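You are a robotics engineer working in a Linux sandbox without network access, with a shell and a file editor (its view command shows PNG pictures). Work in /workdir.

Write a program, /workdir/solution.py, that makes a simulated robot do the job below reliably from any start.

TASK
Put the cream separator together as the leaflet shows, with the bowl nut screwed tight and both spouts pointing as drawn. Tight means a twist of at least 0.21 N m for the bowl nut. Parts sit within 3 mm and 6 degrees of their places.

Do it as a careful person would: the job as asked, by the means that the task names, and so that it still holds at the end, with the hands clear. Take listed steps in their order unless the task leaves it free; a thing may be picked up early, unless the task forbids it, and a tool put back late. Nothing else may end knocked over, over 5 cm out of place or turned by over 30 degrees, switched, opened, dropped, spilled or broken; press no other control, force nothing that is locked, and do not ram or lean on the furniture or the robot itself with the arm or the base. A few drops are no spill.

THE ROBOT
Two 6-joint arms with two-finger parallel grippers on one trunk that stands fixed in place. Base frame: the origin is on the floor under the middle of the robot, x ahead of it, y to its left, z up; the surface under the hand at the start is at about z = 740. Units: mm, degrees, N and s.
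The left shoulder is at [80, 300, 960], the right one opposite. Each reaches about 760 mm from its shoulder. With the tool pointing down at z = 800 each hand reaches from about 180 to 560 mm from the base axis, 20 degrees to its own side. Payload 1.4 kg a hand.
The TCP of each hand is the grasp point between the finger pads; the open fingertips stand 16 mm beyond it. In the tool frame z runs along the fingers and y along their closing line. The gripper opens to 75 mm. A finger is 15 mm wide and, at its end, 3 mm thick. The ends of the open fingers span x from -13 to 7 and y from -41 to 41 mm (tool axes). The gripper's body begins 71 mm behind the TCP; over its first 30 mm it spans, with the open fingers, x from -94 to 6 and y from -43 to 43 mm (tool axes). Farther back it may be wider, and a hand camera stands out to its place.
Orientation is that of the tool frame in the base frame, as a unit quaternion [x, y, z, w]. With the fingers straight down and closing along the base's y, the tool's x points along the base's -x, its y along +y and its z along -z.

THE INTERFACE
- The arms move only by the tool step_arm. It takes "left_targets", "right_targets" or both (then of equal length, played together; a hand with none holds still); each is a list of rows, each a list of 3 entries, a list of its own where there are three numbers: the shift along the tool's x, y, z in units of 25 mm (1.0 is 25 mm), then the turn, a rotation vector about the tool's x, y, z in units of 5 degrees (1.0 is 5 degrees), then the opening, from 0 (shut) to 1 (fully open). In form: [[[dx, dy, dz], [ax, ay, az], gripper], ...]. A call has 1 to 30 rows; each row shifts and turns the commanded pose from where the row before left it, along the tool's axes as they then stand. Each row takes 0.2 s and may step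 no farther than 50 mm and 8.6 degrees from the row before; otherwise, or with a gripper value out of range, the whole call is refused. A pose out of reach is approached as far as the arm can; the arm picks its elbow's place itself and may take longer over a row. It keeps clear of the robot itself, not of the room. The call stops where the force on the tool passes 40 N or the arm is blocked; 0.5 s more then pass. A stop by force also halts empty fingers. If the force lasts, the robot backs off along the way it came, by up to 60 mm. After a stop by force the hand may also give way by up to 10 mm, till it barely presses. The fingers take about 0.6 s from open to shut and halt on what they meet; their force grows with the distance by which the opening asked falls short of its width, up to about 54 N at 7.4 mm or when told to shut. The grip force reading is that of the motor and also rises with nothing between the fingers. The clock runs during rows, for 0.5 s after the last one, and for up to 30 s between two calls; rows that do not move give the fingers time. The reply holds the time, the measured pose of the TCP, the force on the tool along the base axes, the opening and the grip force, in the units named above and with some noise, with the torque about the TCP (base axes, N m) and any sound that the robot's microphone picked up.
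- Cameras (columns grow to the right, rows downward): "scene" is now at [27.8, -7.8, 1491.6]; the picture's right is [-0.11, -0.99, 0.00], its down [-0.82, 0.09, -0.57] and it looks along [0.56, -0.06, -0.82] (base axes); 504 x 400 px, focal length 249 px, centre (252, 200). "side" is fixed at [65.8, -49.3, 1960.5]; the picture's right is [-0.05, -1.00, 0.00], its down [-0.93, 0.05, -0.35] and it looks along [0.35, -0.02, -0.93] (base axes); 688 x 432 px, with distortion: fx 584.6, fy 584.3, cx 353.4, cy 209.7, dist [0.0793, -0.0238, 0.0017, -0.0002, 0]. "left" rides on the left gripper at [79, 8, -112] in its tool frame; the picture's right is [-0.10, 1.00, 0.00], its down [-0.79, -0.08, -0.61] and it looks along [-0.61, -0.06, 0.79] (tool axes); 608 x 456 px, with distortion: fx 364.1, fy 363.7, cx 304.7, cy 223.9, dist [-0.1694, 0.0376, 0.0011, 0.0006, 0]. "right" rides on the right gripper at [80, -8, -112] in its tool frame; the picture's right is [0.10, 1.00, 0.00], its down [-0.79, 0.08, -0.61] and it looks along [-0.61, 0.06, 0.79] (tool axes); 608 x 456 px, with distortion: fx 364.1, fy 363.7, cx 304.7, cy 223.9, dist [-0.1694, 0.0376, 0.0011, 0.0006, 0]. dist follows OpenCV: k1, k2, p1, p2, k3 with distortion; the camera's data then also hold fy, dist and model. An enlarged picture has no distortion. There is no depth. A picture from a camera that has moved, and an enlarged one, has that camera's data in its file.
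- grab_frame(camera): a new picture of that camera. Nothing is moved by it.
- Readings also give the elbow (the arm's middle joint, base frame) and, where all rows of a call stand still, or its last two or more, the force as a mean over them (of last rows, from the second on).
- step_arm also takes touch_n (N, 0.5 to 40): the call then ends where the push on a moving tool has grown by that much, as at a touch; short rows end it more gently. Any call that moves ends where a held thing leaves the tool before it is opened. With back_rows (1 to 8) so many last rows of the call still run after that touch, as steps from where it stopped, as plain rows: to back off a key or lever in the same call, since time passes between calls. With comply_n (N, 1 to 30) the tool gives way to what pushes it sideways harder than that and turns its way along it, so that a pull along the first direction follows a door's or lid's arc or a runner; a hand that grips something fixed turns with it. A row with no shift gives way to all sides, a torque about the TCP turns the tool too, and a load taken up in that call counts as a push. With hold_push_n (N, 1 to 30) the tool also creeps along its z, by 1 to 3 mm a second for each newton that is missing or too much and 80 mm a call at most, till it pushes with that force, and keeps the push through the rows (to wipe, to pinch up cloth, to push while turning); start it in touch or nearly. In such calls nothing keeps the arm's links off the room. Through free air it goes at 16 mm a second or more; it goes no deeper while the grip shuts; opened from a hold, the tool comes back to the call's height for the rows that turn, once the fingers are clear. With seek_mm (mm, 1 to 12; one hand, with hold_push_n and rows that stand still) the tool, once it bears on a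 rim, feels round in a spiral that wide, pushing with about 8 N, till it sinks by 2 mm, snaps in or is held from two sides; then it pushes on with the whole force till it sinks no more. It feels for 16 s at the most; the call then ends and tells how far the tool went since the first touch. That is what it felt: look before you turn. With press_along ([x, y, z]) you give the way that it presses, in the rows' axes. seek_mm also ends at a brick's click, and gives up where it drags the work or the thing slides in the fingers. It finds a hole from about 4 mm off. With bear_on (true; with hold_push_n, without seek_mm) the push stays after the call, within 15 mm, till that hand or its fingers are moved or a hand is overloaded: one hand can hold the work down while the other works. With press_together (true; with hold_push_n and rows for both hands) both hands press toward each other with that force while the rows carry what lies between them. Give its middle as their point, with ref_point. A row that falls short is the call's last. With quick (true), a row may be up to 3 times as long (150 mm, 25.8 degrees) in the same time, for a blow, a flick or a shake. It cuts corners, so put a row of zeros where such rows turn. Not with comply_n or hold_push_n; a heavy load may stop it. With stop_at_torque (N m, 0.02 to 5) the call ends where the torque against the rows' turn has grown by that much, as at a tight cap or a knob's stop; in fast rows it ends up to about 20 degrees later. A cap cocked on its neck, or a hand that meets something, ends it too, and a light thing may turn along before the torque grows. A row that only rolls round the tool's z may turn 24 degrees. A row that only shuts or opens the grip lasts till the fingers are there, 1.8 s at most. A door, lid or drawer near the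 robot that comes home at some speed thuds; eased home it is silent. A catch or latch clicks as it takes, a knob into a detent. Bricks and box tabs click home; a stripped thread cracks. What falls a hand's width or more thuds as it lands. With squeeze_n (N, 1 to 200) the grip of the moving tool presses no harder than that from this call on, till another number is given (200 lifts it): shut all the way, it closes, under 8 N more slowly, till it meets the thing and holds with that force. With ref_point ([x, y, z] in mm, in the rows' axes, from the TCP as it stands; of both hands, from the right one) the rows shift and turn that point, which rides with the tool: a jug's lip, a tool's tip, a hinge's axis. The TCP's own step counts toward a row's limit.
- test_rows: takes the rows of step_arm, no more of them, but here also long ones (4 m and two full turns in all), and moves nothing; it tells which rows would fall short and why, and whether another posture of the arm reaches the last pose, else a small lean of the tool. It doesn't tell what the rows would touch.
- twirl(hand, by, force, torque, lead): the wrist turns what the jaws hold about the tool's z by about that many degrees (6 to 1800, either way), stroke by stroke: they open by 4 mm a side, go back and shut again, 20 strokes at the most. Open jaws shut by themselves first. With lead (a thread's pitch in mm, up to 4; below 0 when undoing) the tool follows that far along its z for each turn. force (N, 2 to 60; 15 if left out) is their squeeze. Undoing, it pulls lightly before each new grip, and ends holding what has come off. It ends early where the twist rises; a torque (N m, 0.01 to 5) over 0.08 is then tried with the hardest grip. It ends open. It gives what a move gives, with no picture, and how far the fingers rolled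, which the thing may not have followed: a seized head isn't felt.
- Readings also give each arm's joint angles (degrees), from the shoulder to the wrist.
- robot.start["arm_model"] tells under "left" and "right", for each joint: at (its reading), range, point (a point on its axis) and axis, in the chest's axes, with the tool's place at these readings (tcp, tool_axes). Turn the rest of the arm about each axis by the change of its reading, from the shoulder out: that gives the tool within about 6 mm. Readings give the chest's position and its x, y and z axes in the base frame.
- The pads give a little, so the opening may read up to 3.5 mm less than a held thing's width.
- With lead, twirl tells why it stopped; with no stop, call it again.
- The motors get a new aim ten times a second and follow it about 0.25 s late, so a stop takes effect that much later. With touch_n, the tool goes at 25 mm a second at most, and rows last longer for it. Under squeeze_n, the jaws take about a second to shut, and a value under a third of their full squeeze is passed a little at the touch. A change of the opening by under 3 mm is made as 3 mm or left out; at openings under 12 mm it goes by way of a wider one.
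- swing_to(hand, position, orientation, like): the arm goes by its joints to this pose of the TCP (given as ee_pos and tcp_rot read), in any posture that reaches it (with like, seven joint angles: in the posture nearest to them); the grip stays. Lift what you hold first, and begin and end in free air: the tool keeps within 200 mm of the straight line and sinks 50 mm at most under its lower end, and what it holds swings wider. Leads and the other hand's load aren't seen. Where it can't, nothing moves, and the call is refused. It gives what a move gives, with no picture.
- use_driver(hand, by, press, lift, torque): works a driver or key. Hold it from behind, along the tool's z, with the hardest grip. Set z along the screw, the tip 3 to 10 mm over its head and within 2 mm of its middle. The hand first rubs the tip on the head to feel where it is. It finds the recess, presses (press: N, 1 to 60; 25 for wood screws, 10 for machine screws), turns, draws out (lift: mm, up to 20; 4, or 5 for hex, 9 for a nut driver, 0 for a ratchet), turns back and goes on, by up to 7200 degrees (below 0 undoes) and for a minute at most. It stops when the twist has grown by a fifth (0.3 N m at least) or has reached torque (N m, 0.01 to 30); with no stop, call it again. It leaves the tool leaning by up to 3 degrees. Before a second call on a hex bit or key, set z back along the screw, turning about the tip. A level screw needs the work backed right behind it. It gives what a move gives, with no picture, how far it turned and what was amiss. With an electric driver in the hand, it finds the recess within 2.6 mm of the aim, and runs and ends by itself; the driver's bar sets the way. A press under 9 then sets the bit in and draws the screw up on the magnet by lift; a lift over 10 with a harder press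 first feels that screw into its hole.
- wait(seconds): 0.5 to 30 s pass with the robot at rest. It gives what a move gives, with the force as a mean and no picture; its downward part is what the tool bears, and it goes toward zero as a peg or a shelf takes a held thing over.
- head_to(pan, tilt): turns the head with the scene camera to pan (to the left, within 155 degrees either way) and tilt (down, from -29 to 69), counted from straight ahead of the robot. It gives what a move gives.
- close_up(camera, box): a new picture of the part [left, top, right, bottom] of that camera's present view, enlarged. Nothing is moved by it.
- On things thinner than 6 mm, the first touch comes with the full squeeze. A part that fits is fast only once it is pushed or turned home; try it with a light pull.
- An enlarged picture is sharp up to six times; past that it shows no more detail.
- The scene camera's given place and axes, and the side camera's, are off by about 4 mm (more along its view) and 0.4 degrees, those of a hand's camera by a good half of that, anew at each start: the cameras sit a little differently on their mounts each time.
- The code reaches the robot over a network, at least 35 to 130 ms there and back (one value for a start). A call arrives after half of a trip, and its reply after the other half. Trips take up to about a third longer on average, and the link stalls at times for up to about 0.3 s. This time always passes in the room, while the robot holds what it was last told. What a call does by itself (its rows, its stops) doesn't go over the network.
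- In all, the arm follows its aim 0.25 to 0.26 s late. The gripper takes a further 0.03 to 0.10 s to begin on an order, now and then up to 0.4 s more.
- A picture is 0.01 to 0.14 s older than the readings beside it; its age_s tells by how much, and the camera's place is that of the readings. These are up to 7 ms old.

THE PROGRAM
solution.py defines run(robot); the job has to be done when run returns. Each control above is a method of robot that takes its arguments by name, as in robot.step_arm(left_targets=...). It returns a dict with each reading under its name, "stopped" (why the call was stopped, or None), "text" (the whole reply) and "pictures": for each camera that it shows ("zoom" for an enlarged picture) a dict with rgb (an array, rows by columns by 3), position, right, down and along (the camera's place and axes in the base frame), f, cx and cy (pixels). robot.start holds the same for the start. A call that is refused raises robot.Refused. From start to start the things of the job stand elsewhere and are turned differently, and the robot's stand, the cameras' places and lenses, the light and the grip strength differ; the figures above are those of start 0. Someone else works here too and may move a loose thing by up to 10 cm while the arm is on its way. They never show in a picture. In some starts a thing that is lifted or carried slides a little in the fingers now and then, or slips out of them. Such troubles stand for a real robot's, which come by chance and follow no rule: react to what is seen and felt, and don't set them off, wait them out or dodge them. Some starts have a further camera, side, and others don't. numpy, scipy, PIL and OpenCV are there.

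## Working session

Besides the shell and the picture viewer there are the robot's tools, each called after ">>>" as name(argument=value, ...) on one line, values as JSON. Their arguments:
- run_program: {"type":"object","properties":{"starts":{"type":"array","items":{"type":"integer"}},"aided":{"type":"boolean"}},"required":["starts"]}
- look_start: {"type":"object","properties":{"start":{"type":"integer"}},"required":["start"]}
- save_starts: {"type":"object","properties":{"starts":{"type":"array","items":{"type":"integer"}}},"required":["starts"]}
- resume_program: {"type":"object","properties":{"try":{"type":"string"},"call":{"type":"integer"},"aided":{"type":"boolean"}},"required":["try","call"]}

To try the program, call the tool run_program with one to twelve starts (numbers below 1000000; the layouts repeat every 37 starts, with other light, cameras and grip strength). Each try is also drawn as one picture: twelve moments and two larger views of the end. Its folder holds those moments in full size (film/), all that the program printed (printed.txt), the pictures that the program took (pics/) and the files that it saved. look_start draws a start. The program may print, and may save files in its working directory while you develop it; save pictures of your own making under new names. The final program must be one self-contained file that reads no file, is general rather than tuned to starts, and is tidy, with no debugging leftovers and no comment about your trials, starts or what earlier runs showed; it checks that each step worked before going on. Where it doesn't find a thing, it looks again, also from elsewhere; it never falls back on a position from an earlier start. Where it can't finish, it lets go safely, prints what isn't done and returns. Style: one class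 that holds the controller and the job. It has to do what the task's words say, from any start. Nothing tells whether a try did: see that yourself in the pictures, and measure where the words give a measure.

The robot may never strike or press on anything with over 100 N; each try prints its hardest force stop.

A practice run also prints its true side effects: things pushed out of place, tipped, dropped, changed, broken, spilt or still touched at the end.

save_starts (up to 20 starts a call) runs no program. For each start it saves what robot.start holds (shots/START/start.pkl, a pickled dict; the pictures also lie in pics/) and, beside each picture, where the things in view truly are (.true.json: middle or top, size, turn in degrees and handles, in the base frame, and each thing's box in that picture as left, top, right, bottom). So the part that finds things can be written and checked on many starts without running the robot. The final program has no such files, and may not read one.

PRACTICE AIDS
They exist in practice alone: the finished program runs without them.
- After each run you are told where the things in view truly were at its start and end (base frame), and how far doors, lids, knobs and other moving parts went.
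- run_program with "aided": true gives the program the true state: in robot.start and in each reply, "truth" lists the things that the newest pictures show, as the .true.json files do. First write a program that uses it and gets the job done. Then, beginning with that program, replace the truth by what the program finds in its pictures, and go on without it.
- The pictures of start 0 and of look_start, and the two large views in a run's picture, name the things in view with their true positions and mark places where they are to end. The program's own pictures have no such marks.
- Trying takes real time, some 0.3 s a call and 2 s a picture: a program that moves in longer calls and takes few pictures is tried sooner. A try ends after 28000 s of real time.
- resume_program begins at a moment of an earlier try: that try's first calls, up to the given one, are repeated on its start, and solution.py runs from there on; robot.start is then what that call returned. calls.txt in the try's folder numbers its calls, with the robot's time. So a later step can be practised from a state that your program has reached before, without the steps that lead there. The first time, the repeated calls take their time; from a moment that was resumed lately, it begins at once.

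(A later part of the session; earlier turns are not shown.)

```bash
cd /workdir; cat src/e_see.py src/f_find.py
```

```text
Trouble = RuntimeError


class Assembler:
    """The controller of both arms and the job."""

    def __init__(self, robot):
        cv2.setNumThreads(1)
        self.robot = robot
        self.reply = robot.start
        self.lenses = dict(robot.start["pictures"])
        self.wood, self.cache = {}, {}
        self.things, self.stack = [], []
        self.fixtures = [body("stand", np.eye(4))] + [body("shoulder", pose(SHOULDER[hand])) for hand in HANDS]
        self.base = self.first_view = None
        self.tried = []
        self.scene_error = unknown([0.4] * 3 + [4, 4, 8])
        self.arms = {}
        for hand in HANDS:
            angles = read_joints(self.reply, hand)
            self.arms[hand] = Record(
                angles=angles, command=angles.copy(), play=np.zeros(6), lash=np.zeros(6), opening=SPAN,
                zero=unknown([0.7, 0.7, 0.7, 3.5, 3.5, 3.5]), sag=unknown([0, 0.01, 0.01, 0.08, 0.2, 0.1]),
                root=unknown([0.6, 1.2, 0.1, 14, 10, 8]), mount=unknown([0.25] * 3 + [2, 2, 4]), slack=self.fresh_slack(),
                grip=[body(kind, np.eye(4), hand=hand) for kind in ("finger+", "finger-", "palm")])

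    # -------------------------------------------------------------- frames
    # Each comes with its terms: the unknowns it depends on, and their world twists.

    @staticmethod
    def fresh_slack():
        """The part of the joints' errors that changes from one posture to the next."""
        return unknown([0.08, 0.05, 0.07, 0.12, 0.15, 0.08])

    def posture(self, hand):
        arm = self.arms[hand]
        return Record(angles=arm.angles + BACKLASH * arm.lash, load=gravity(chain(hand, arm.angles)),
                      slack=arm.slack, opening=self.reply[hand + "_opening"])

    def root(self, hand):
        return pose(SHOULDER[hand]) @ nudge(self.arms[hand].root.value) @ pose(-SHOULDER[hand])

    def true_chain(self, hand, angles, load):
        """The true frames of the joints and the tool at given readings."""
        arm = self.arms[hand]
        return self.root(hand) @ chain(hand, angles + arm.zero.value + (FLEX + arm.sag.value) * load)

    def tool_frame(self, hand, posture):
        arm, frames = self.arms[hand], self.true_chain(hand, posture.angles + posture.slack.value, posture.load)
        twists = joint_twists(frames)
        return frames[-1], [(arm.zero, twists), (arm.sag, twists * posture.load), (posture.slack, twists),
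                            (arm.root, local_twists(pose(SHOULDER[hand])))]

    def camera_frame(self, view):
        if view.camera == "scene":
            left, _, right = np.linalg.svd(np.c_[view.lens["right"], view.lens["down"], view.lens["along"]])
            camera = pose(view.lens["position"], left @ right) @ nudge(self.scene_error.value)
            return camera, [(self.scene_error, local_twists(camera))]
        tool, terms = self.tool_frame(view.camera, view.postures[view.camera])
        mount = self.arms[view.camera].mount
        camera = tool @ MOUNT[view.camera] @ nudge(mount.value)
        return camera, terms + [(mount, local_twists(camera))]

    def thing_frame(self, view, thing):
        if not thing.hand:
            return placed(thing), []
        tool, terms = self.tool_frame(thing.hand, view.postures[thing.hand])
        slide = FINGERS.get(thing.kind, 0) * view.postures[thing.hand].opening
        return tool @ pose((0, slide, 0)) @ placed(thing), terms

    def seen_from(self, view, camera, thing):
        """A thing's pose in the frame of a camera."""
        return inv(camera) @ self.thing_frame(view, thing)[0]

    def tool(self, hand):
        return self.tool_frame(hand, self.posture(hand))[0]

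    def where(self, thing):
        return self.tool(thing.hand) @ placed(thing) if thing.hand else placed(thing)

    def believe(self, thing, place):
        """Take a thing to have a pose, as surely as its last one; a held thing turns about the finger pads."""
        if thing.hand:
            locate(thing, inv(self.tool(thing.hand)) @ place, thing.change.spread, thing.way.point)
        else:
            locate(thing, place, thing.change.spread)

    # -------------------------------------------------------------- looking

    def view_of(self, camera, lens, near=False):
        postures = {hand: self.posture(hand) for hand in HANDS}
        return Record(camera=camera, lens=lens, postures=postures, wood=self.wood.get(camera), near=near, marks=[])

    def filtered(self, view, function, *arguments):
        """A function of a view's picture; the latest results are kept."""
        key = (id(view), function, arguments)
        self.cache[key] = self.cache.pop(key, None) or (view, function(view.lens["rgb"], *arguments))
        if len(self.cache) > 12:
            del self.cache[next(iter(self.cache))]
        return self.cache[key][1]

    def wide_view(self, camera):
        """A whole picture; the table's wood in it is the reference for colours."""
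        self.lenses[camera] = self.robot.grab_frame(camera=camera)["pictures"][camera]
        view = self.view_of(camera, self.lenses[camera])
        eye = self.camera_frame(view)[0]
        table = apply(inv(eye), grid(range(300, 700, 16), range(-500, 500, 16), [TABLE]))
        table = table[self.visible(view, eye, table)]
        if len(table) > 60 or view.wood is None:
            pixels = project(view.lens, table) if len(table) else grid(range(0, 400, 9), range(0, 150, 9))
            view.wood = self.wood[camera] = tuple(np.median(sample(tones(view.lens["rgb"], 12), pixels[None])[0], axis=0))
        return view

    def close_view(self, camera, centre, radius):
        """An enlarged picture of a ball in space."""
        lens = self.lenses[camera]
        eye = self.camera_frame(self.view_of(camera, lens))[0]
        point = apply(inv(eye), centre)
        size = np.array(lens["rgb"].shape[1::-1])
        half = size * np.clip(radius * lens["f"] / max(point[2], 1) / size[1], 1 / 11, 0.48)
        middle = np.clip(project(lens, point), half, size - half)
        reply = self.robot.close_up(camera=camera, box=np.r_[middle - half, middle + half].round().astype(int).tolist())
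        return self.view_of(camera, reply["pictures"]["zoom"], camera in HANDS)

    def table_view(self):
        """One sharp picture of the whole table, joined from enlarged pictures of the scene camera."""
        wide = self.wide_view("scene")
        lens, size = wide.lens, np.array(wide.lens["rgb"].shape[1::-1])
        corners = project(lens, apply(inv(self.camera_frame(wide)[0]), box((170, 800), (-680, 680), (TABLE, TABLE + 60))))
        low, high = np.maximum(corners.min(0), 0).astype(int), np.minimum(corners.max(0), size).astype(int)
        gain = 900 / lens["f"]
        joined = dict(lens, f=900.0, fy=900.0, dist=None, cx=float((lens["cx"] - low[0]) * gain), cy=float((lens["cy"] - low[1]) * gain))
        joined["rgb"] = np.zeros((*((high - low) * gain).astype(int)[::-1], 3), np.uint8)
        counts = np.ceil((high - low) * gain / size).astype(int)
        tile = (high - low) / counts
        for index in grid(*map(range, counts)):
            edges = np.r_[np.maximum(low + index * tile - 3, 0), np.minimum(low + (index + 1) * tile + 3, size)]
            zoom = self.robot.close_up(camera="scene", box=edges.astype(int).tolist())["pictures"]["zoom"]
            scale = joined["f"] / zoom["f"]
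            shift = [joined[c] - 0.5 - scale * (zoom[c] - 0.5) for c in ("cx", "cy")]
            cv2.warpAffine(zoom["rgb"], np.c_[scale * np.eye(2), shift], joined["rgb"].shape[1::-1], joined["rgb"],
                           cv2.INTER_LINEAR, cv2.BORDER_TRANSPARENT)
        return self.view_of("scene", joined)

    def visible(self, view, camera, points, thing=None, alone=False):
        """Which points, given in the camera's frame, can be seen; alone, only the thing itself hides any."""
        shown = in_picture(view.lens, points) | alone
        blockers = [] if alone else without(self.things + self.arms["left"].grip + self.arms["right"].grip, thing)
        if thing is not None and thing.kind not in FINGERS:
            blockers.append(thing)
        for other in blockers[::-1]:
            back = inv(self.seen_from(view, camera, other))
            shown[shown] = ~hides(other.form, back[:3, 3], apply(back, points[shown]))
        return shown

    def edges_of(self, view, camera, thing, count, alone=False):
        """About so many points on a thing's edges, less the hidden ones."""
        relative = self.seen_from(view, camera, thing)
        middle = apply(relative, thing.form.middle)
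        scale = view.lens["f"] / max(middle[2], 40)
        if not in_picture(view.lens, middle, -(thing.form.bound + 80 * alone) * scale):
            return None
        length = 2 * np.pi * np.delete(thing.form.profile[:, 0], thing.form.smooth).sum()
        points, tangents, normals = outline(thing.form, inv(relative)[:3, 3], max(length / count, 5 / scale))
        shown = self.visible(view, camera, apply(relative, points + 0.15 * normals), thing, alone)
        return Record(thing=thing, points=points[shown], tangents=tangents[shown], scale=scale) if shown.sum() >= 8 else None

    # -------------------------------------------------------------- fitting

    def match(self, view, things, reach, shift=(0, 0, 0)):
        """Note the picture's edges within a reach (mm) of the edges of the things, or of the things shifted."""
        camera = inv(pose(shift)) @ self.camera_frame(view)[0]
        things = [thing for thing in things if thing.kind not in FINGERS or thing.hand == view.camera]
        marks = [mark for mark in (self.edges_of(view, camera, thing, 450) for thing in things) if mark]
        for mark in marks:
            mark.pixels, mark.normals = across(view.lens, self.seen_from(view, camera, mark.thing), mark.points, mark.tangents)
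            span = int(max(2, reach * mark.scale))
            mark.offsets, mark.strengths = find_edges(self.filtered(view, tones), mark.pixels, mark.normals, span)
        return marks

    def refine(self, views, free, width):
        """One robust least-squares step of the free unknowns; edges count within about a width (mm)."""
        ends = np.cumsum([len(block.value) for block in free])
        columns = {id(block): slice(end - len(block.value), end) for block, end in zip(free, ends)}
        matrix = np.diag(np.concatenate([block.spread**-2.0 for block in free]))
        pull = -matrix @ np.concatenate([block.value for block in free])

        def spanned(terms):
            twists = np.zeros((6, ends[-1]))
            for block, part in terms:
                if id(block) in columns:
                    twists[:, columns[id(block)]] = part
            return twists

        for view in views:
            camera, camera_terms = self.camera_frame(view)
            for mark in view.marks:
                place, terms = self.thing_frame(view, mark.thing)
                twists = spanned(terms + [(mark.thing.change, local_twists(place @ inv(mark.thing.offset)))]) - spanned(camera_terms)
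                points = apply(inv(camera) @ place, mark.points)
                moved = ((project(view.lens, points + 0.01 * np.eye(4, 3)[:, None]) - mark.pixels) * mark.normals).sum(2)
                slope = (moved[:3] - moved[3]).T @ camera[:3, :3].T / 0.01
                misses, sigma = mark.offsets - moved[3, :, None], max(0.5, width * mark.scale)
                trust = mark.strengths / (mark.strengths + 0.12) / (1 + (misses / sigma) ** 2) ** 2
                weight = trust.max(1) / (0.5**2 + (0.1 * mark.scale) ** 2) * min(1, 40 / len(points))
                rows = np.c_[np.cross(apply(camera, points), slope), slope]
                growth = slope @ (camera[:3, :3] @ points.mean(0)) * EDGE_BIAS / mark.thing.form.bound
                weighted = rows * weight[:, None]
                weighted -= np.outer(weight * growth, growth @ weighted) / (1 + weight @ growth**2)
                matrix += twists.T @ (rows.T @ weighted @ twists)
                pull += misses[np.arange(len(points)), trust.argmax(1)] @ weighted @ twists
        change = np.linalg.solve(matrix, pull)
        for block in free:
            block.value = block.value + change[columns[id(block)]]

    def fit(self, views, things, free=None, reach=3.0, earlier=()):
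        """Fit unknowns to the things' edges in the views; unless given, the things' poses and the arms' slack."""
        if free is None:
            free = [thing.change for thing in things] + [view.postures[view.camera].slack for view in views if view.camera in HANDS]
        for span, widths in ((reach, reach * np.array([0.7, 0.5, 0.35, 0.25])), (2, (1, 0.7, 0.5, 0.4, 0.3, 0.3))):
            for view in views:
                view.marks = self.match(view, things, span)
            for width in widths:
                self.refine([*views, *earlier], free, width)

    def likeness(self, view, thing, shifts=np.zeros((1, 3)), step=1.0):
        """How well the picture shows a thing at each shift from its pose, for shifts a step apart."""
        camera, alone = self.camera_frame(view)[0], abs(shifts).max() > 30
        relative, mark = self.seen_from(view, camera, thing), self.edges_of(view, camera, thing, 200, alone)
        if mark is None:
            return np.zeros(len(shifts))
        shifts = np.float32(shifts @ camera[:3, :3])[:, None]
        score = np.ones(len(shifts))
        if thing.form.colour:
            skin = apply(relative, surface(thing.form, 90))
            skin = np.float32(skin[self.visible(view, camera, skin, thing, alone)])
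            if len(skin) < 4:
                return np.zeros(len(shifts))
            field = self.filtered(view, colour_field, thing.form.colour, view.wood, view.near)
            score = sample(field, project(view.lens, skin + shifts)).mean(1)
            score = np.sqrt(score) * (score > 0.2)
        likely = np.flatnonzero(score)
        nx, ny = across(view.lens, relative, mark.points, mark.tangents)[1].T
        wanted = np.float32(np.c_[nx * nx - ny * ny, 2 * nx * ny]).ravel() / (len(nx) + 4)
        points = np.float32(apply(relative, mark.points))
        for start in range(0, len(likely), 400):
            field, some = self.filtered(view, edge_field, max(1, round(0.55 * step * mark.scale))), likely[start:start + 400]
            score[some] *= sample(field, project(view.lens, points + shifts[some])).reshape(len(some), -1) @ wanted
        return score

    # -------------------------------------------------------------- finding

    def sightings(self, view, kind, cells, reach=60):
        """Upright things of a kind within a reach of the given spots, as (likeness, thing), the best first."""
        step = 2.5 + SHAPES[kind].radius / 40
        shifts = grid(steps(reach, step), steps(reach, step), [0])
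        scores = np.concatenate([self.likeness(view, body(kind, pose(cell)), shifts, step) for cell in cells])
        spots = np.concatenate([cell + shifts for cell in cells])
        for other in self.things:
            if other.kind in PARTS + ("base",) and not other.hand:
                scores[norm((spots - spot(other))[:, :2], axis=1) < other.form.radius + SHAPES[kind].radius - 8] = 0
        found = []
        while len(found) < PARTS.count(kind) + 3 and scores.max() > 0.06:
            thing = body(kind, pose(spots[scores.argmax()]), (0, 0, 8 * (kind in POINTED), 15, 15, 0))
            scores[norm(spots - spot(thing), axis=1) < 12] = 0
            if kind in POINTED:
                self.find_heading(view, thing)
            self.fit([view], [thing], [thing.change], 4)
            found.append((self.likeness(view, thing)[0], thing))
        return sorted(found, key=lambda entry: -entry[0])

    def find_heading(self, view, thing):
        places = [pose(spot(thing), angle * UP) for angle in steps(POINTED[thing.kind], 2)]
        self.believe(thing, max(places, key=lambda place: self.likeness(view, body(thing.kind, place), step=3)[0]))

    def cells(self, kind):
        """Spots that cover the table around the base, at the height where a kind of part is kept."""
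        return apply(placed(self.base), grid(range(-180, 301, 120), range(-480, 481, 120), [PERCH.get(kind, 0)]))

    def missing(self):
        return [kind for kind in SEARCH_ORDER if sum(thing.kind == kind for thing in self.things) < PARTS.count(kind)]

    def find_parts(self, view):
        for kind in self.missing():
            for score, thing in self.sightings(view, kind, self.cells(kind)):
                if score > 0.27 and kind in self.missing() and all(norm(spot(other) - spot(thing)) > 20 for other in self.loose()):
                    self.things.append(thing)

    def loose(self):
        return [thing for thing in without(self.things, *self.stack) if thing.kind in PARTS and not thing.hand]

    def find_holders(self, view):
        """The rack under the discs and the rest under the ring."""
        spots = {kind: np.array([spot(thing) * (1, 1, 0) + TABLE * UP for thing in self.loose() if thing.kind == kind])
                 for kind in ("plug", "disc", "ring")}
        if len(spots["plug"]) and len(spots["disc"]):
            racks = [pose(spots["plug"][0], angle * UP) for angle in steps(90, 0.5)]
            rack = min(racks, key=lambda rack: norm(apply(rack, PEGS) - spots["disc"][:, None], axis=2).min(1).clip(0, 10).sum())
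            self.things.append(body("rack", rack))
        for centre in spots["ring"]:
            rest = body("rest", pose(centre), (0, 0, 8, 2, 2, 0))
            self.find_heading(view, rest)
            self.things.append(rest)

    def survey(self):
        """Find the base and the parts, and calibrate the cameras and arms on them."""
        for hand in HANDS:
            self.park(hand)
        for pan in (0, 15, -15):
            self.robot.head_to(pan=pan, tilt=58)
            view = self.table_view()
            found = self.sightings(view, "base", grid(range(300, 700, 120), range(-360, 361, 120), [TABLE]))
            if found and found[0][0] > 0.2:
                break
        else:
            raise Trouble("the base is not to be seen")
        self.base = found[0][1]
        self.things, self.stack = [self.base], [self.base]
        self.first_view = view
        self.find_parts(view)
        self.calibrate(view)
        locate(self.base, placed(self.base))
        self.find_holders(view)

    # -------------------------------------------------------------- calibrating

    def lookouts(self, hand, targets, count):
        """Postures, as unlike as can be, from which the hand's camera sees the targets; the first sees the first one."""
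        options = []
        for target, turn, roll, tilt, distance in product(targets, (0, -50, 50), (0, -35, 35), (20, 35, 5), (190, 140)):
            tool = slanted(target, bearing(target - SHOULDER[hand]) + turn, tilt) @ pose(turn=roll * UP)
            tool = tool @ pose((0.4 * distance - 35, 0, -distance))
            angles = self.solve(hand, tool)
            if angles is not None and room(angles) > 2 and angles[2] < 55 and tool[2, 3] > TABLE + 150:
                options.append(angles)
        options = np.array([angles for angles in options if self.clearance(hand, [angles], SPAN) >= 40])
        chosen = list(options[:1])
        while 0 < len(chosen) < count:
            chosen.append(options[norm((options[:, None] - chosen) / (2, 1, 1, 1, 1, 2), axis=2).min(1).argmax()])
        return chosen[:1] + sorted(chosen[1:], key=lambda angles: -abs(angles[0] - PARK[hand][0]))

    def register(self, view, groups, free, reach, earlier=()):
        """Bring a view roughly into line by seeking each group of things up to a reach from where it should appear."""
        camera, step = self.camera_frame(view)[0], min(3, reach / 9)
        shifts = grid(steps(reach, step), steps(reach, step), [0]) @ camera[:3, :3].T
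        view.marks = []
        for group in groups:
            group = [thing for thing in group if reach > 40 or self.edges_of(view, camera, thing, 40)]
            scores = sum((self.likeness(view, thing, shifts, 1.3 * step) for thing in group), np.zeros(len(shifts)))
            if scores.max() > 0.1:
                view.marks += self.match(view, group, step, shifts[scores.argmax()])
        for width in np.geomspace(reach, 0.7 * step, 8):
            self.refine([view, *earlier], free, width)

    def calibrate(self, table_view):
        """Fit the errors of the joints and the cameras, together with the places of the things."""
        views, free = [table_view], [self.scene_error] + [thing.change for thing in self.things]
        self.fit(views, self.things, free, 2)
        for hand, arm in self.arms.items():
            own, errors = [], [arm.zero, arm.sag, arm.root, arm.mount]
            for angles in self.lookouts(hand, [spot(thing) + thing.form.height / 2 * UP for thing in self.things], 11) + [PARK[hand]]:
                self.travel(hand, angles)
                view = self.wide_view(hand)
                errors.append(arm.slack)
                if not own:
                    self.register(view, [[self.base]], errors[:1], 100)
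                self.register(view, [[thing] for thing in self.things], errors, 36, own)
                self.fit([view], self.things + arm.grip[:2], errors, 4, own)
                own.append(view)
            views, free = views + own, free + errors
        for reach in (3, 1.5):
            self.fit(views, self.things + [part for arm in self.arms.values() for part in arm.grip[:2]], free, reach)
```

```bash
cd /workdir; cat src/g_move.py src/h_plan.py
```

```text
    # -------------------------------------------------------------- moving

    def solve(self, hand, tool):
        """The joint readings at which the tool truly has a pose; None beyond the arm's range."""
        arm = self.arms[hand]
        angles = inverse(hand, inv(self.root(hand)) @ tool)
        if angles is None:
            return None
        angles = angles - arm.zero.value - arm.slack.value
        angles = angles - (FLEX + arm.sag.value) * gravity(chain(hand, angles))
        return angles if room(angles) > -4 else None

    def clearance(self, hand, path, opening, load=None, ignore=()):
        """For each posture, the least gap between the hand with its load and all else, up to 40 mm."""
        frames = np.array([self.true_chain(hand, angles, gravity(chain(hand, angles))) for angles in path])
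        balls = hand_balls(hand, opening)
        if load is not None:
            skin = apply(placed(load), np.vstack([surface(load.form, 120), *load.form.blocks]))
            balls = np.r_[balls, np.c_[skin, np.zeros(len(skin))]]
        points = np.concatenate([np.array([apply(tool, balls[:, :3]) for tool in frames[:, -1]]), frames[:, 3:4, :3, 3]], 1)
        radii = np.tile(np.r_[balls[:, 3], 45], (len(path), 1))
        gaps = np.minimum(np.where(radii > 5, points[..., 2] - radii - TABLE, 40), 40)
        for thing in without(self.things + self.fixtures, *ignore):
            if not thing.hand:
                local = apply(inv(placed(thing)), points)
                near = norm(local - thing.form.middle, axis=2) < thing.form.bound + radii + gaps
                if near.any():
                    gaps[near] = np.minimum(gaps[near], distance(thing.form, local[near]) - radii[near])
        return gaps.min(1)

    def rows(self, hand, path):
        """The rows that lead the command through joint postures, none of them too long."""
        rows, last = [], forward(hand, self.arms[hand].command)
        for tool in (forward(hand, angles) for angles in path):
            count = int(max(norm((tool - last)[:3, 3]) / 48, norm(rotvec(inv(last) @ tool)) / 8.4)) + 1
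            for between in [blend(last, tool, (i + 1) / count) for i in range(count)]:
                step, last = inv(last) @ between, between
                rows.append([(step[:3, 3] / 25).tolist(), (rotvec(step) / 5).tolist(), self.arms[hand].opening / SPAN])
        return rows

    def send(self, hand, path, **options):
        """Command joint postures in turn. A stop on the way is a trouble."""
        arm = self.arms[hand]
        rows, before, start = self.rows(hand, path), arm.command, arm.angles
        for first in range(0, len(rows), 30):
            self.reply = self.robot.step_arm(**{hand + "_targets": rows[first:first + 30]}, **options)
            if self.reply["stopped"]:
                break
        arm.angles, arm.command = read_joints(self.reply, hand), np.array(path[-1])
        self.track_friction(arm, np.diff([before, *path], axis=0), arm.angles - start)
        if self.reply["stopped"]:
            arm.command, arm.play = arm.angles.copy(), np.zeros(6)
            if "left the tool" in self.reply["stopped"]:
                self.forget(self.held(hand))
            raise Trouble(self.reply["stopped"])

    @staticmethod
    def track_friction(arm, commanded, moved):
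        """Note how far the command leads each joint within its friction, and on which side its gears bear."""
        moves = []
        for step in commanded:
            play = np.clip(arm.play + step, -STICTION, STICTION)
            moves.append(step - play + arm.play)
            arm.play = play
        moves[0] = moves[0] + moved - sum(moves)
        for move in moves:
            arm.lash = np.clip(arm.lash + move / 0.2, -1, 1)
        arm.play = np.where(abs(moves[-1]) > 0.12, np.sign(moves[-1]) * STICTION, arm.play)

    def follow(self, hand, path):
        """Move the joints by as much as a path does, taking up their friction where they reverse."""
        arm = self.arms[hand]
        origin, play, commands = arm.command - arm.play - path[0], arm.play, []
        for last, angles in zip(path, path[1:]):
            play = np.clip(play + 8 * STICTION * (angles - last), -STICTION, STICTION)
            commands.append(origin + angles + play)
        self.send(hand, commands)

    def trace(self, hand, tools):
        path = [self.solve(hand, tool) for tool in tools]
        if any(angles is None for angles in path):
            raise Trouble("a pose is out of reach")
        self.follow(hand, path)

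    def line(self, hand, goal, step=8.0):
        """Move the tool straight to a pose."""
        self.trace(hand, straight(self.tool(hand), goal, step))

    def carry(self, thing, places):
        """Move a held part through poses, the first of them its present one."""
        self.trace(thing.hand, [place @ inv(placed(thing)) for place in places])

    def settle(self, hand, goal, point, tolerance=0.7, tries=10):
        """Edge a point of the tool up to its goal, each time with the few joints that help most. Returns what is left."""
        arm, weights = self.arms[hand], np.array([1.5, 1.5, 1, 1, 1, 0.7])
        masks, spent = grid(*[(0, 1)] * 6), np.zeros(3)
        for _ in range(tries):
            tool = self.tool(hand)
            error = np.r_[rotvec(goal @ inv(tool)), apply(goal, point) - apply(tool, point)]
            if norm(error[3:5]) < tolerance and abs(error[5]) < 1.5 * tolerance and norm(error[:3]) < max(1, tolerance):
                break
            frames = chain(hand, arm.angles)
            slope = jacobian(frames, apply(frames[-1], point))
            slopes = slope * weights[:, None] * masks[:, None]
            moves = np.linalg.solve(slopes.mT @ slopes + 0.15 * np.eye(6), (slopes.mT @ (error * weights))[..., None])
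            costs = (((slopes @ moves)[..., 0] - error * weights) ** 2).sum(1)
            moves = moves[..., 0]
            move = 0.8 * moves[np.argmin(costs + (0.15 * moves**2 + 0.04 * masks + 0.08 * (moves * arm.play < 0)).sum(1))]
            self.send(hand, [arm.command + move + (move != 0) * (np.sign(move) * STICTION - arm.play)])
            spent += slope[3:] @ move - apply(self.tool(hand), point) + apply(tool, point)
            if norm(spent) > 10:
                break
        return apply(goal, point) - apply(self.tool(hand), point)

    def travel(self, hand, goal):
        """Go to a posture by the joints, rising as far as it takes to stay clear of everything."""
        if goal is None:
            raise Trouble("a pose is out of reach")
        arm, routes = self.arms[hand], []
        for stiffness, height in product((9, 0.5), (0, 880, 930, 980, 1030, 1080, 1130, 1180)):
            path = paced(hand, [arm.angles, *(lifted(hand, end, height, stiffness) for end in (arm.angles, goal)), goal])
            gaps = self.clearance(hand, path, max(arm.opening, self.reply[hand + "_opening"]), self.held(hand))
            routes.append((len(path) + ((40 - gaps) ** 3).sum() / 300, len(routes), path))
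            if gaps.min() > 35:
                break
        self.follow(hand, min(routes)[2])
        arm.slack = self.fresh_slack()
        if self.held(hand) is None:
            arm.command = arm.angles + np.clip(arm.command - arm.angles, -STICTION - 0.3, STICTION + 0.3)

    def parked(self, hand):
        return abs(self.arms[hand].angles - PARK[hand]).max() < 6

    def park(self, hand):
        if not self.parked(hand):
            self.arms[hand].opening = SPAN
            self.travel(hand, PARK[hand])

    def held(self, hand):
        return next((thing for thing in self.things if thing.hand == hand), None)

    def forget(self, thing):
        self.things, self.stack = without(self.things, thing), without(self.stack, thing)

    def work_fingers(self, hand, opening, force=200):
        """Open or shut the fingers and wait until they stand still."""
        arm = self.arms[hand]
        arm.opening = float(opening)
        for _ in range(5):
            before = self.reply[hand + "_opening"]
            self.send(hand, [arm.command], squeeze_n=force)
            if min(abs(self.reply[hand + "_opening"] - np.array([before, opening]))) < 0.7:
                break
        return self.reply[hand + "_opening"]

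    # -------------------------------------------------------------- planning

    def seat(self, kind):
        """Where the foot of the next part of a kind belongs: on the axis, drawn toward that of the topmost cup."""
        below = sum(thing.kind == kind for thing in self.stack)
        cup_offset = spot([thing for thing in self.stack if thing.form.radius > 50][-1]) - spot(self.base)
        return spot(self.base) + cup_offset * (0.7, 0.7, 0) + (HANDLING[kind].seat + 3 * below) * UP

    def amiss(self, thing):
        """The turn that would point a spout as drawn."""
        heading = thing.way.heading
        return 0 if heading is None else wrap(yaw(placed(self.base)) + heading - yaw(self.where(thing)))

    def goal(self, thing, plan, height=None):
        """The pose in which a plan leaves a part on the stack, or the same at another height over the table."""
        foot = self.seat(thing.kind) + thing.way.drop * UP
        return pose(np.r_[foot[:2], TABLE + height] if height else foot, yaw(plan.place) * UP)

    def effort(self, hand, tools):
        """How awkward the poses are for the arm, and its postures there."""
        path = []
        for tool in tools:
            path.append(self.solve(hand, tool))
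            if path[-1] is None or room(path[-1]) < 0 or path[-1][2] > 60 or spare_reach(path[-1]) < 2:
                return np.inf, path
        return max((angles[5] / 70) ** 2 + 2 * np.exp(-room(angles) / 5) + 4 * np.exp(-spare_reach(angles) / 15) for angles in path), path

    def crowding(self, path, hand, thing, least):
        """How tight the hand's room is at these postures, with its fingers open round a part."""
        gap = self.clearance(hand, path, thing.way.opening, ignore=[thing]).min()
        bulky = thing.kind in POINTED or lean(placed(thing)) > 10
        if gap < least or bulky and self.clearance(hand, path, thing.way.opening).min() < least - 4:
            return np.inf
        return 5 * np.exp((least - gap) / 6)

    def takes(self, thing, hand, tilt, side, cramped):
        """The headings from which a hand reaches a part where it is."""
        for heading in range(-180, 180, 5 if cramped else 10):
            tool = grasp(thing.way, placed(thing), heading, tilt, side)
            shallow, slope = sunk(thing.way, tool), abs(tool[2, 1])
            if shallow < 6.5 and slope < 0.4:
                effort, path = self.effort(hand, approach(thing.way, tool, cramped))
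                stale = sum((old.hand, old.side) == (hand, side) and abs(old.heading - heading) < 25 for old in self.tried)
                if effort < np.inf:
                    yield Record(cost=effort + shallow + 6 * slope + 1.5 * stale, heading=heading, path=path, tool=inv(placed(thing)) @ tool)

    def puts(self, thing, hand, tilt, side, foot, fitting):
        """The poses in which a hand can let go of a part at a foot. A toppled one may be left tipped or lying."""
        turn, safe, tips = fitting * self.amiss(thing), safe_tip(thing.form), [0]
        if not fitting and lean(placed(thing)) > 40:
            tips = [0, safe / 3, 2 * safe / 3, safe, 100] if safe > 0 else [90]
        for tip, heading in product(tips, range(-180, 180, 10)):
            place = tipped(thing.form, foot, heading, np.copysign(tip, tilt))
            tool = grasp(thing.way, place, heading + turn, tilt, side)
            fall = sunk(thing.way, tool)
            effort, path = self.effort(hand, delivery(thing.way, raised(tool, fall), foot, fitting))
            if tip >= 90:
                effort += 25 + 20 * abs(place[:3, 2] @ unit((foot - SHOULDER[hand]) * (1, 1, 0)) + 0.35)
            if effort < np.inf and fall < 50:
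                yield Record(cost=effort + tip / 20 + fall / 5, heading=heading, path=path, place=place @ pose(turn=turn * UP))

    def options(self, thing, foot, fitting, cramped):
        """The pairs of a take and a put with the same grasp, and their costs so far."""
        way, facing = thing.way, yaw(placed(thing))
        first, last = way.tilts if fitting else (-180, 175) if lean(placed(thing)) > 40 else (-15, way.tilts[1])
        for hand, tilt, side in product(HANDS, range(first, last + 1, 5), (1, -1) if way.wall else (0,)):
            takes = list(self.takes(thing, hand, tilt, side, cramped))
            for put, take in product(self.puts(thing, hand, tilt, side, foot, fitting) if takes else (), takes):
                amiss = fitting and way.heading is not None and abs(wrap(put.heading - take.heading))
                yield Record(cost=take.cost + put.cost + min(((tilt - 20) / 20) ** 2, 6.5) + 5 * (amiss > 0) + amiss / 30,
                             hand=hand, tilt=tilt, side=side, heading=take.heading, tool=take.tool, fitting=fitting, cramped=cramped,
                             place=put.place @ pose(turn=(facing + put.heading - take.heading) * UP), paths=(take.path, put.path))

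    def best_option(self, thing, free_spot=None):
        """The best way to take a part to its seat, or else to a free spot where it can be gripped anew."""
        fitting = free_spot is None
        foot = self.seat(thing.kind) + thing.way.drop * UP if fitting else free_spot
        for cramped in (False, True):
            best, tight = Record(cost=np.inf), {}
            for option in sorted(self.options(thing, foot, fitting, cramped), key=lambda option: option.cost):
                if option.cost > best.cost - 0.5:
                    break
                for path, least in zip(option.paths, (-2 if cramped else 2, -4 if fitting else 0)):
                    if id(path) not in tight and option.cost < np.inf:
                        tight[id(path)] = self.crowding(path, option.hand, thing, least)
                    option.cost += tight.get(id(path), 0)
                best = min(best, option, key=lambda option: option.cost)
            if best.cost < np.inf:
                return best
        return None

    def free_spots(self, thing):
        """Empty pegs for an upright disc and bare table for other parts, the handiest first."""
        if thing.kind == "disc" and lean(self.where(thing)) <= 40:
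            spots = [foot for rack in self.things if rack.kind == "rack" for foot in apply(placed(rack), PEGS + PERCH["disc"] * UP)]
            others, margin = self.loose(), 5
        else:
            spots = apply(placed(self.base), grid(range(-140, 141, 40), range(-400, 401, 40), [0]))
            others, margin = without(self.things, thing), 50
        spots = [foot for foot in spots if all(
            distance(other.form, apply(inv(placed(other)), [foot + 10 * UP])) > thing.form.radius + margin for other in others)]
        return sorted(spots, key=lambda foot: norm(abs(foot[:2]) - (440, 230)) + 0.3 * norm(foot - self.where(thing)[:3, 3]))

    def plan(self, thing):
        plan, known = self.best_option(thing), placed(thing)
        for foot in [] if plan else self.free_spots(thing)[:8]:
            self.believe(thing, pose(foot, yaw(known) * UP))
            onward = lean(known) > 40 or self.best_option(thing)
            self.believe(thing, known)
            plan = onward and self.best_option(thing, foot)
            if plan:
                break
        if not plan:
            raise Trouble("there is no way to grip it")
        return plan

    def revise(self, thing, plan):
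        """Keep a plan within reach of a part that has shifted in the fingers: turn it otherwise, or set it aside."""
        others = [] if self.on_axis(thing) else [(pose(foot), False) for foot in self.free_spots(thing)[:8]]
        for (place, fitting), turn in product([(plan.place, plan.fitting)] + others, sorted(steps(180, 10), key=abs)):
            place = swung(place, place[:3, 3], turn)
            path = [self.solve(thing.hand, tool) for tool in delivery(thing.way, place @ inv(placed(thing)), place[:3, 3], fitting)]
            if all(angles is not None for angles in path) and self.clearance(thing.hand, path, thing.way.opening).min() > -9:
                plan.place, plan.fitting = place, fitting
                return

    def handiest(self, opening, variants, poses):
        """The hand and the variant whose poses are the easiest to reach and the clearest of all else."""
        def cost(pair):
            effort, path = self.effort(pair[0], poses(pair[1]))
            return effort if effort == np.inf else effort + np.exp(-self.clearance(pair[0], path, opening) / 3).sum()

        return min(product(HANDS, variants), key=cost)
```

```bash
cd /workdir; sed -n 1,270p src/j_job.py
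```

```text
    # -------------------------------------------------------------- measuring near by

    def on_axis(self, thing):
        foot = self.where(thing)[:3, 3] - spot(self.base)
        return norm(foot[:2]) < 15 and foot[2] > 95

    def near_view(self, hand, thing, margin):
        return self.close_view(hand, apply(self.where(thing), thing.form.middle), thing.form.bound + margin)

    def seek(self, views, thing, places, shifts, step):
        """Take a thing to have the pose, with one of the shifts, in which the views show it best. Returns the ranking."""
        finds = []
        for place in places:
            self.believe(thing, place)
            scores = sum(self.likeness(view, thing, shifts, step) for view in views) - 0.003 * norm(shifts, axis=1).clip(0, 30)
            finds.append((-scores.max(), len(finds), pose(shifts[scores.argmax()]) @ place))
        self.believe(thing, min(finds)[2])
        return [place for _, _, place in sorted(finds)]

    def shown(self, views, thing, landmarks=()):
        """Fit a thing to the views. Returns how well each of them then shows it."""
        self.fit(views, [thing, *landmarks])
        return [self.likeness(view, thing)[0] for view in views]

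    def confirm(self, views, thing, landmarks=(), floor=TABLE - 5):
        if max(self.shown(views, thing, landmarks)) < (0.2 if thing.hand else 0.32) or self.where(thing)[2, 3] < floor:
            self.forget(thing)
            raise Trouble("it is not where it was expected")

    def track(self, views, thing, places, shifts, step, landmarks=()):
        """Fit a thing as it is believed to lie, unless it shows clearly better in another pose."""
        score, steady = sum(self.shown(views, thing, landmarks)), dict(vars(thing))
        self.seek(views, thing, places, shifts, step)
        if sum(self.shown(views, thing, landmarks)) < 1.15 * score + 0.03:
            vars(thing).update(steady)
        self.confirm(views, thing, landmarks)

    def measure_loose(self, hand, thing):
        known = placed(thing)
        leans = lean(known) > 1
        locate(thing, known, (2 * leans, 2 * leans, 3 * (leans or thing.kind in POINTED), 1.5, 1.5, 0.5))
        self.track([self.near_view(hand, thing, 30)], thing, [known], grid(steps(24, 2), steps(24, 2), [0]), 2.5)
        if norm(spot(thing) - known[:3, 3]) > 9:
            raise Trouble("it has been moved")

    def measure_held(self, thing, views, landmarks=()):
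        """Find a part between the fingers, where it may have slid down and swung."""
        tool, known = self.tool(thing.hand), self.where(thing)
        pads, closing = apply(tool, thing.way.point), tool[:3, 1]
        level = unit(np.cross(closing, UP))
        shifts = grid(np.arange(-9, min(thing.form.height, 24) - 2, 1.5), steps(6, 1.5)) @ [np.cross(closing, level), level]
        places = [pose(pads, swing * closing) @ pose(-pads) @ known for swing in steps(35, 5)]
        self.track(views, thing, places, shifts, 1.5, landmarks)

    def look_at_stack(self, thing):
        """Pictures of the stack and a part from both hands, and the landmarks that correct each arm's pose in them."""
        low, high = TABLE + 90, max(self.where(part)[2, 3] + part.form.height for part in self.stack + [thing]) + 12
        landmarks = [part for part in self.stack if part.kind not in ("ring", "disc") or part is self.stack[-1]]
        views = [self.close_view(hand, np.r_[spot(self.base)[:2], (low + high) / 2], max(72, (high - low) / 2 + 10, 1.3 * thing.form.bound))
                 for hand in HANDS]
        for view in views:
            self.register(view, [landmarks], [self.arms[view.camera].slack], 16 if self.parked(view.camera) else 8)
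        self.fit(views, landmarks, reach=2)
        return views, landmarks

    def measure_fitted(self, thing):
        """Find a part along the stack's axis. Returns its offset from its seat."""
        seat, known, pointed = self.seat(thing.kind), placed(thing), thing.kind in POINTED
        lowest = -NUT_TRAVEL if thing.kind == "nut" else 0
        locate(thing, known, (2, 2, 4 * pointed, 1, 1, 3))
        views, landmarks = self.look_at_stack(thing)
        heights = np.arange(lowest + 4, TABLE + thing.way.stops[0] - seat[2], 10)
        places = [pose(seat + height * UP, (yaw(known) + turn) * UP) for height, turn in product(heights, steps(8 * pointed, 4))]
        self.seek(views, thing, places + [known], grid(steps(3, 1.5), steps(3, 1.5), range(-5, 5)), 1.5)
        self.confirm(views, thing, landmarks, seat[2] + lowest - (2 if thing.kind == "disc" else 4))
        return spot(thing) - seat

    def measure_heading(self, spout):
        """Find where a spout in the stack points. Returns the turn that it lacks."""
        views, landmarks = self.look_at_stack(spout)
        self.seek(views, spout, [swung(placed(spout), spot(spout), turn) for turn in steps(30, 1.5)], np.zeros((1, 3)), 2)
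        self.fit(views, landmarks)
        return self.amiss(spout)

    # -------------------------------------------------------------- handling

    def caught(self, thing):
        """Whether a part is so far down on the stack that it stays there if it is let go."""
        return self.on_axis(thing) and self.where(thing)[2, 3] < TABLE + thing.way.caught

    def started(self, thing):
        """Whether the nut is on its thread or the plug in its socket, where they are not to be pulled."""
        place = pose(-self.seat(thing.kind)) @ self.where(thing)
        return thing.kind in ("nut", "plug") and self.caught(thing) and lean(place) < 7 and norm(place[:2, 3]) < 3

    def close_in(self, hand, poses, point):
        """Bring a point of the open fingers from above a part to its grasp."""
        for goal, step, tolerance in zip(poses[1:], (10, 6), (1.3, 0.8)):
            self.line(hand, goal, step)
            error = self.settle(hand, goal, point, tolerance, 6)
            if norm(error[:2]) > 4 or abs(error[2]) > 6:
                raise Trouble("the hand is held back")

    def reach(self, hand, tool, opening):
        """Bring an empty hand to a pose, with the other one out of its way."""
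        self.park(OTHER[hand])
        self.arms[hand].opening = opening
        self.travel(hand, self.solve(hand, tool))

    def grip(self, thing, plan):
        hand, way = plan.hand, thing.way
        self.reach(hand, approach(way, placed(thing) @ plan.tool, plan.cramped)[0], way.opening)
        if self.on_axis(thing):
            self.measure_fitted(thing)
        else:
            self.measure_loose(hand, thing)
        self.tried.append(plan)
        self.close_in(hand, approach(way, placed(thing) @ plan.tool, plan.cramped), way.point)
        if not max(0.4, way.width - 5) < self.work_fingers(hand, 0, way.force) < way.width + 4:
            raise Trouble("the fingers missed it")
        hold = inv(self.tool(hand)) @ placed(thing)
        hold[1, 3] -= apply(hold, way.height * UP)[1] + plan.side * way.wall
        locate(thing, hold, (1.5, 4, 1.5, 2, 1, 2), way.point).hand = hand
        if not self.started(thing):
            self.line(hand, raised(self.tool(hand), 28), 5)
            self.measure_held(thing, [self.near_view(hand, thing, 16)])

    def bring(self, thing, place):
        """Move a held part straight to a pose and let it come to rest there."""
        way = straight(self.where(thing), place, 5)
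        if len(way) > 2:
            self.carry(thing, way)
        self.settle(thing.hand, place @ inv(placed(thing)), apply(placed(thing), 5 * UP), 0.8, 6)

    def align(self, thing, plan, height):
        """Bring a held part to a height over its seat, looking again until it is there."""
        if abs(self.where(thing)[2, 3] - TABLE - height) > 18 or self.where(thing)[2, 3] < TABLE + height - 3:
            self.line(thing.hand, raised(self.tool(thing.hand), TABLE + height - self.where(thing)[2, 3]), 6)
        for _ in range(3):
            self.measure_held(thing, *self.look_at_stack(thing))
            self.revise(thing, plan)
            seen, place = self.where(thing), self.goal(thing.kind, plan, height)
            self.bring(thing, place)
            if lean(seen) < 4 and norm((place - seen)[:2, 3]) < 8:
                return

    def lower(self, thing, place):
        """Lower a held part in short steps until it is home, turning or shifting it gently where it hangs."""
        arm, leeway = self.arms[thing.hand], 3 if thing.way.drop else 0.8
        unloaded, level, push, hangs = arm.command - arm.angles - arm.play, np.inf, 0, 0
        for count in range(40):
            start, wiggle = self.where(thing), 0
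            gap = (start - place)[2, 3]
            if gap < level - 1.5:
                level, push, hangs = gap, 0, 0
            if gap < leeway or hangs > (8 if thing.kind == "bottom" else 2):
                break
            step = min(gap + 1.5, np.clip(2 * count - 3, 3, 9))
            if push > 5.5:
                step, hangs = 0.7, hangs + 1
                if thing.kind == "bottom" and gap > 4.5:
                    place = swung(place, place[:3, 3], -8)
                else:
                    wiggle = min(hangs, 3) * (1.3 if thing.form.radius > 50 else 0.8)
            goal, push = raised(blend(start, raised(place, gap), 0.6), -step), push + step
            self.carry(thing, [start, *(pose(wiggle * side) @ goal for side in WIGGLE if wiggle), goal])
        self.send(thing.hand, [arm.angles + unloaded + 0.5 * arm.play])
        return gap < leeway + 0.4

    def press_home(self, thing, force):
        """Push a held part straight down, commanding each soft joint as far ahead as its share of the load takes."""
        hand, arm = thing.hand, self.arms[thing.hand]
        self.work_fingers(hand, 0)
        frames = self.true_chain(hand, arm.angles, self.posture(hand).load)
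        slope, travel = jacobian(frames, apply(frames[-1], spot(thing))), self.seat(thing.kind)[2] - self.where(thing)[2, 3]
        home = arm.command + np.linalg.solve(slope, (0, 0, 0, 0, 0, travel))
        ahead = -force * np.degrees(slope[5]) / 1000 / STIFFNESS
        for share in (0.3, 0.55, 0.8, 1, 0.5, 0):
            self.send(hand, np.linspace(arm.command, home + share * ahead, 6)[1:])

    def withdraw(self, hand, way):
        for goal in approach(way, self.tool(hand))[1::-1]:
            if self.solve(hand, goal) is not None:
                self.line(hand, goal, 9)

    def let_go(self, thing):
        """Open the fingers and draw the hand back to where it sees the part."""
        hand = thing.hand
        locate(thing, self.where(thing)).hand = None
        self.work_fingers(hand, thing.way.opening)
        self.withdraw(hand, thing.way)

    def set_aside(self, thing, plan):
        """Put a held part down on a free spot. Unless it is left standing there, it has to be found anew."""
        hand, hold = thing.hand, inv(placed(thing))
        self.travel(hand, self.solve(hand, raised(plan.place @ hold, 40 + sunk(thing.way, plan.place @ hold))))
        self.measure_held(thing, [self.near_view(hand, thing, 16)])
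        fall = sunk(thing.way, plan.place @ inv(placed(thing)))
        self.bring(thing, raised(plan.place, fall + 18))
        self.lower(thing, raised(plan.place, fall))
        self.let_go(thing)
        locate(thing, plan.place)
        if lean(plan.place) > 1 or fall > 8:
            self.forget(thing)

    def put_on(self, thing, plan):
        """Take a held part to its seat and leave it there."""
        hand, stops = thing.hand, thing.way.stops
        if not self.on_axis(thing):
            self.travel(hand, self.solve(hand, self.goal(thing, plan, stops[0] + 10) @ inv(placed(thing))))
        if len(stops) > 1 and self.where(thing)[2, 3] > TABLE + stops[0] - 8:
            self.align(thing, plan, stops[0])
        for _ in range(3):
            if self.started(thing):
                break
            self.align(thing, plan, stops[-1])
            if self.lower(thing, self.goal(thing, plan)):
                break
        if not self.caught(thing):
            raise Trouble("it does not go on")
        if thing.kind == "nut":
            self.sweep(hand, self.sweep_range(hand, plan.tilt)[-2], PITCH / 360)
        if thing.kind == "plug":
            self.press_home(thing, min(20 + 4 * len(self.tried), 32))
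            self.centre(thing)
        self.let_go(thing)

    def centre(self, plug):
        """The cups' plays add up, so draw the tank onto the base's axis by its plug."""
        for _ in range(3):
            self.measure_held(plug, *self.look_at_stack(plug))
            offset = (spot(self.base) - self.where(plug)[:3, 3]) * (1, 1, 0)
            if norm(offset) < 1.1:
                return
            self.settle(plug.hand, pose(offset) @ self.tool(plug.hand), spot(plug), 0.7, 4)

    def tuck_in(self, ring):
        """Stroke a ring that rides on the rim of the bowl's bottom inward, with the shut fingers."""
        seat = self.seat("ring")
        offset = (spot(ring) - seat) * (1, 1, 0)
        outward = unit(offset - 20 * placed(ring)[:3, 2] * (1, 1, 0))

        def poses(heading):
            track = ((31 + norm(offset), 75), (31 + norm(offset), 16), (31 + norm(offset), 4), (27, 4))
            return [slanted(seat + radius * outward + height * UP, heading, 25) @ pose((-5, 0, -16)) for radius, height in track]

        hand, heading = self.handiest(0, range(-180, 180, 10), poses)
        high, above, touch, inside = poses(heading)
        self.reach(hand, high, 0)
        self.look_at_stack(ring)
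        self.close_in(hand, (high, above), (5, 0, 16))
        for goal in (touch, inside, above, high):
            self.line(hand, goal, 3)

    def accept(self, thing):
        """Count a part as fitted if it is seen in its place; the nut is first screwed down."""
        offset, play = self.measure_fitted(thing), thing.way.play
        rim = offset[2] + min(thing.form.radius, 52) * np.radians(lean(placed(thing)))
        if thing.kind == "nut" and self.started(thing):
            self.screw_down(thing)
        elif norm(offset[:2]) < 2.5 + 1.5 * play and rim < 2.6 and abs(self.amiss(thing)) < 3:
            locate(thing, pose(self.seat(thing.kind), yaw(placed(thing)) * UP), (0, 0, 3 * (thing.kind in POINTED), play, play, 0))
        else:
            return False
        self.stack.append(thing)
        return True

    # -------------------------------------------------------------- the nut
```

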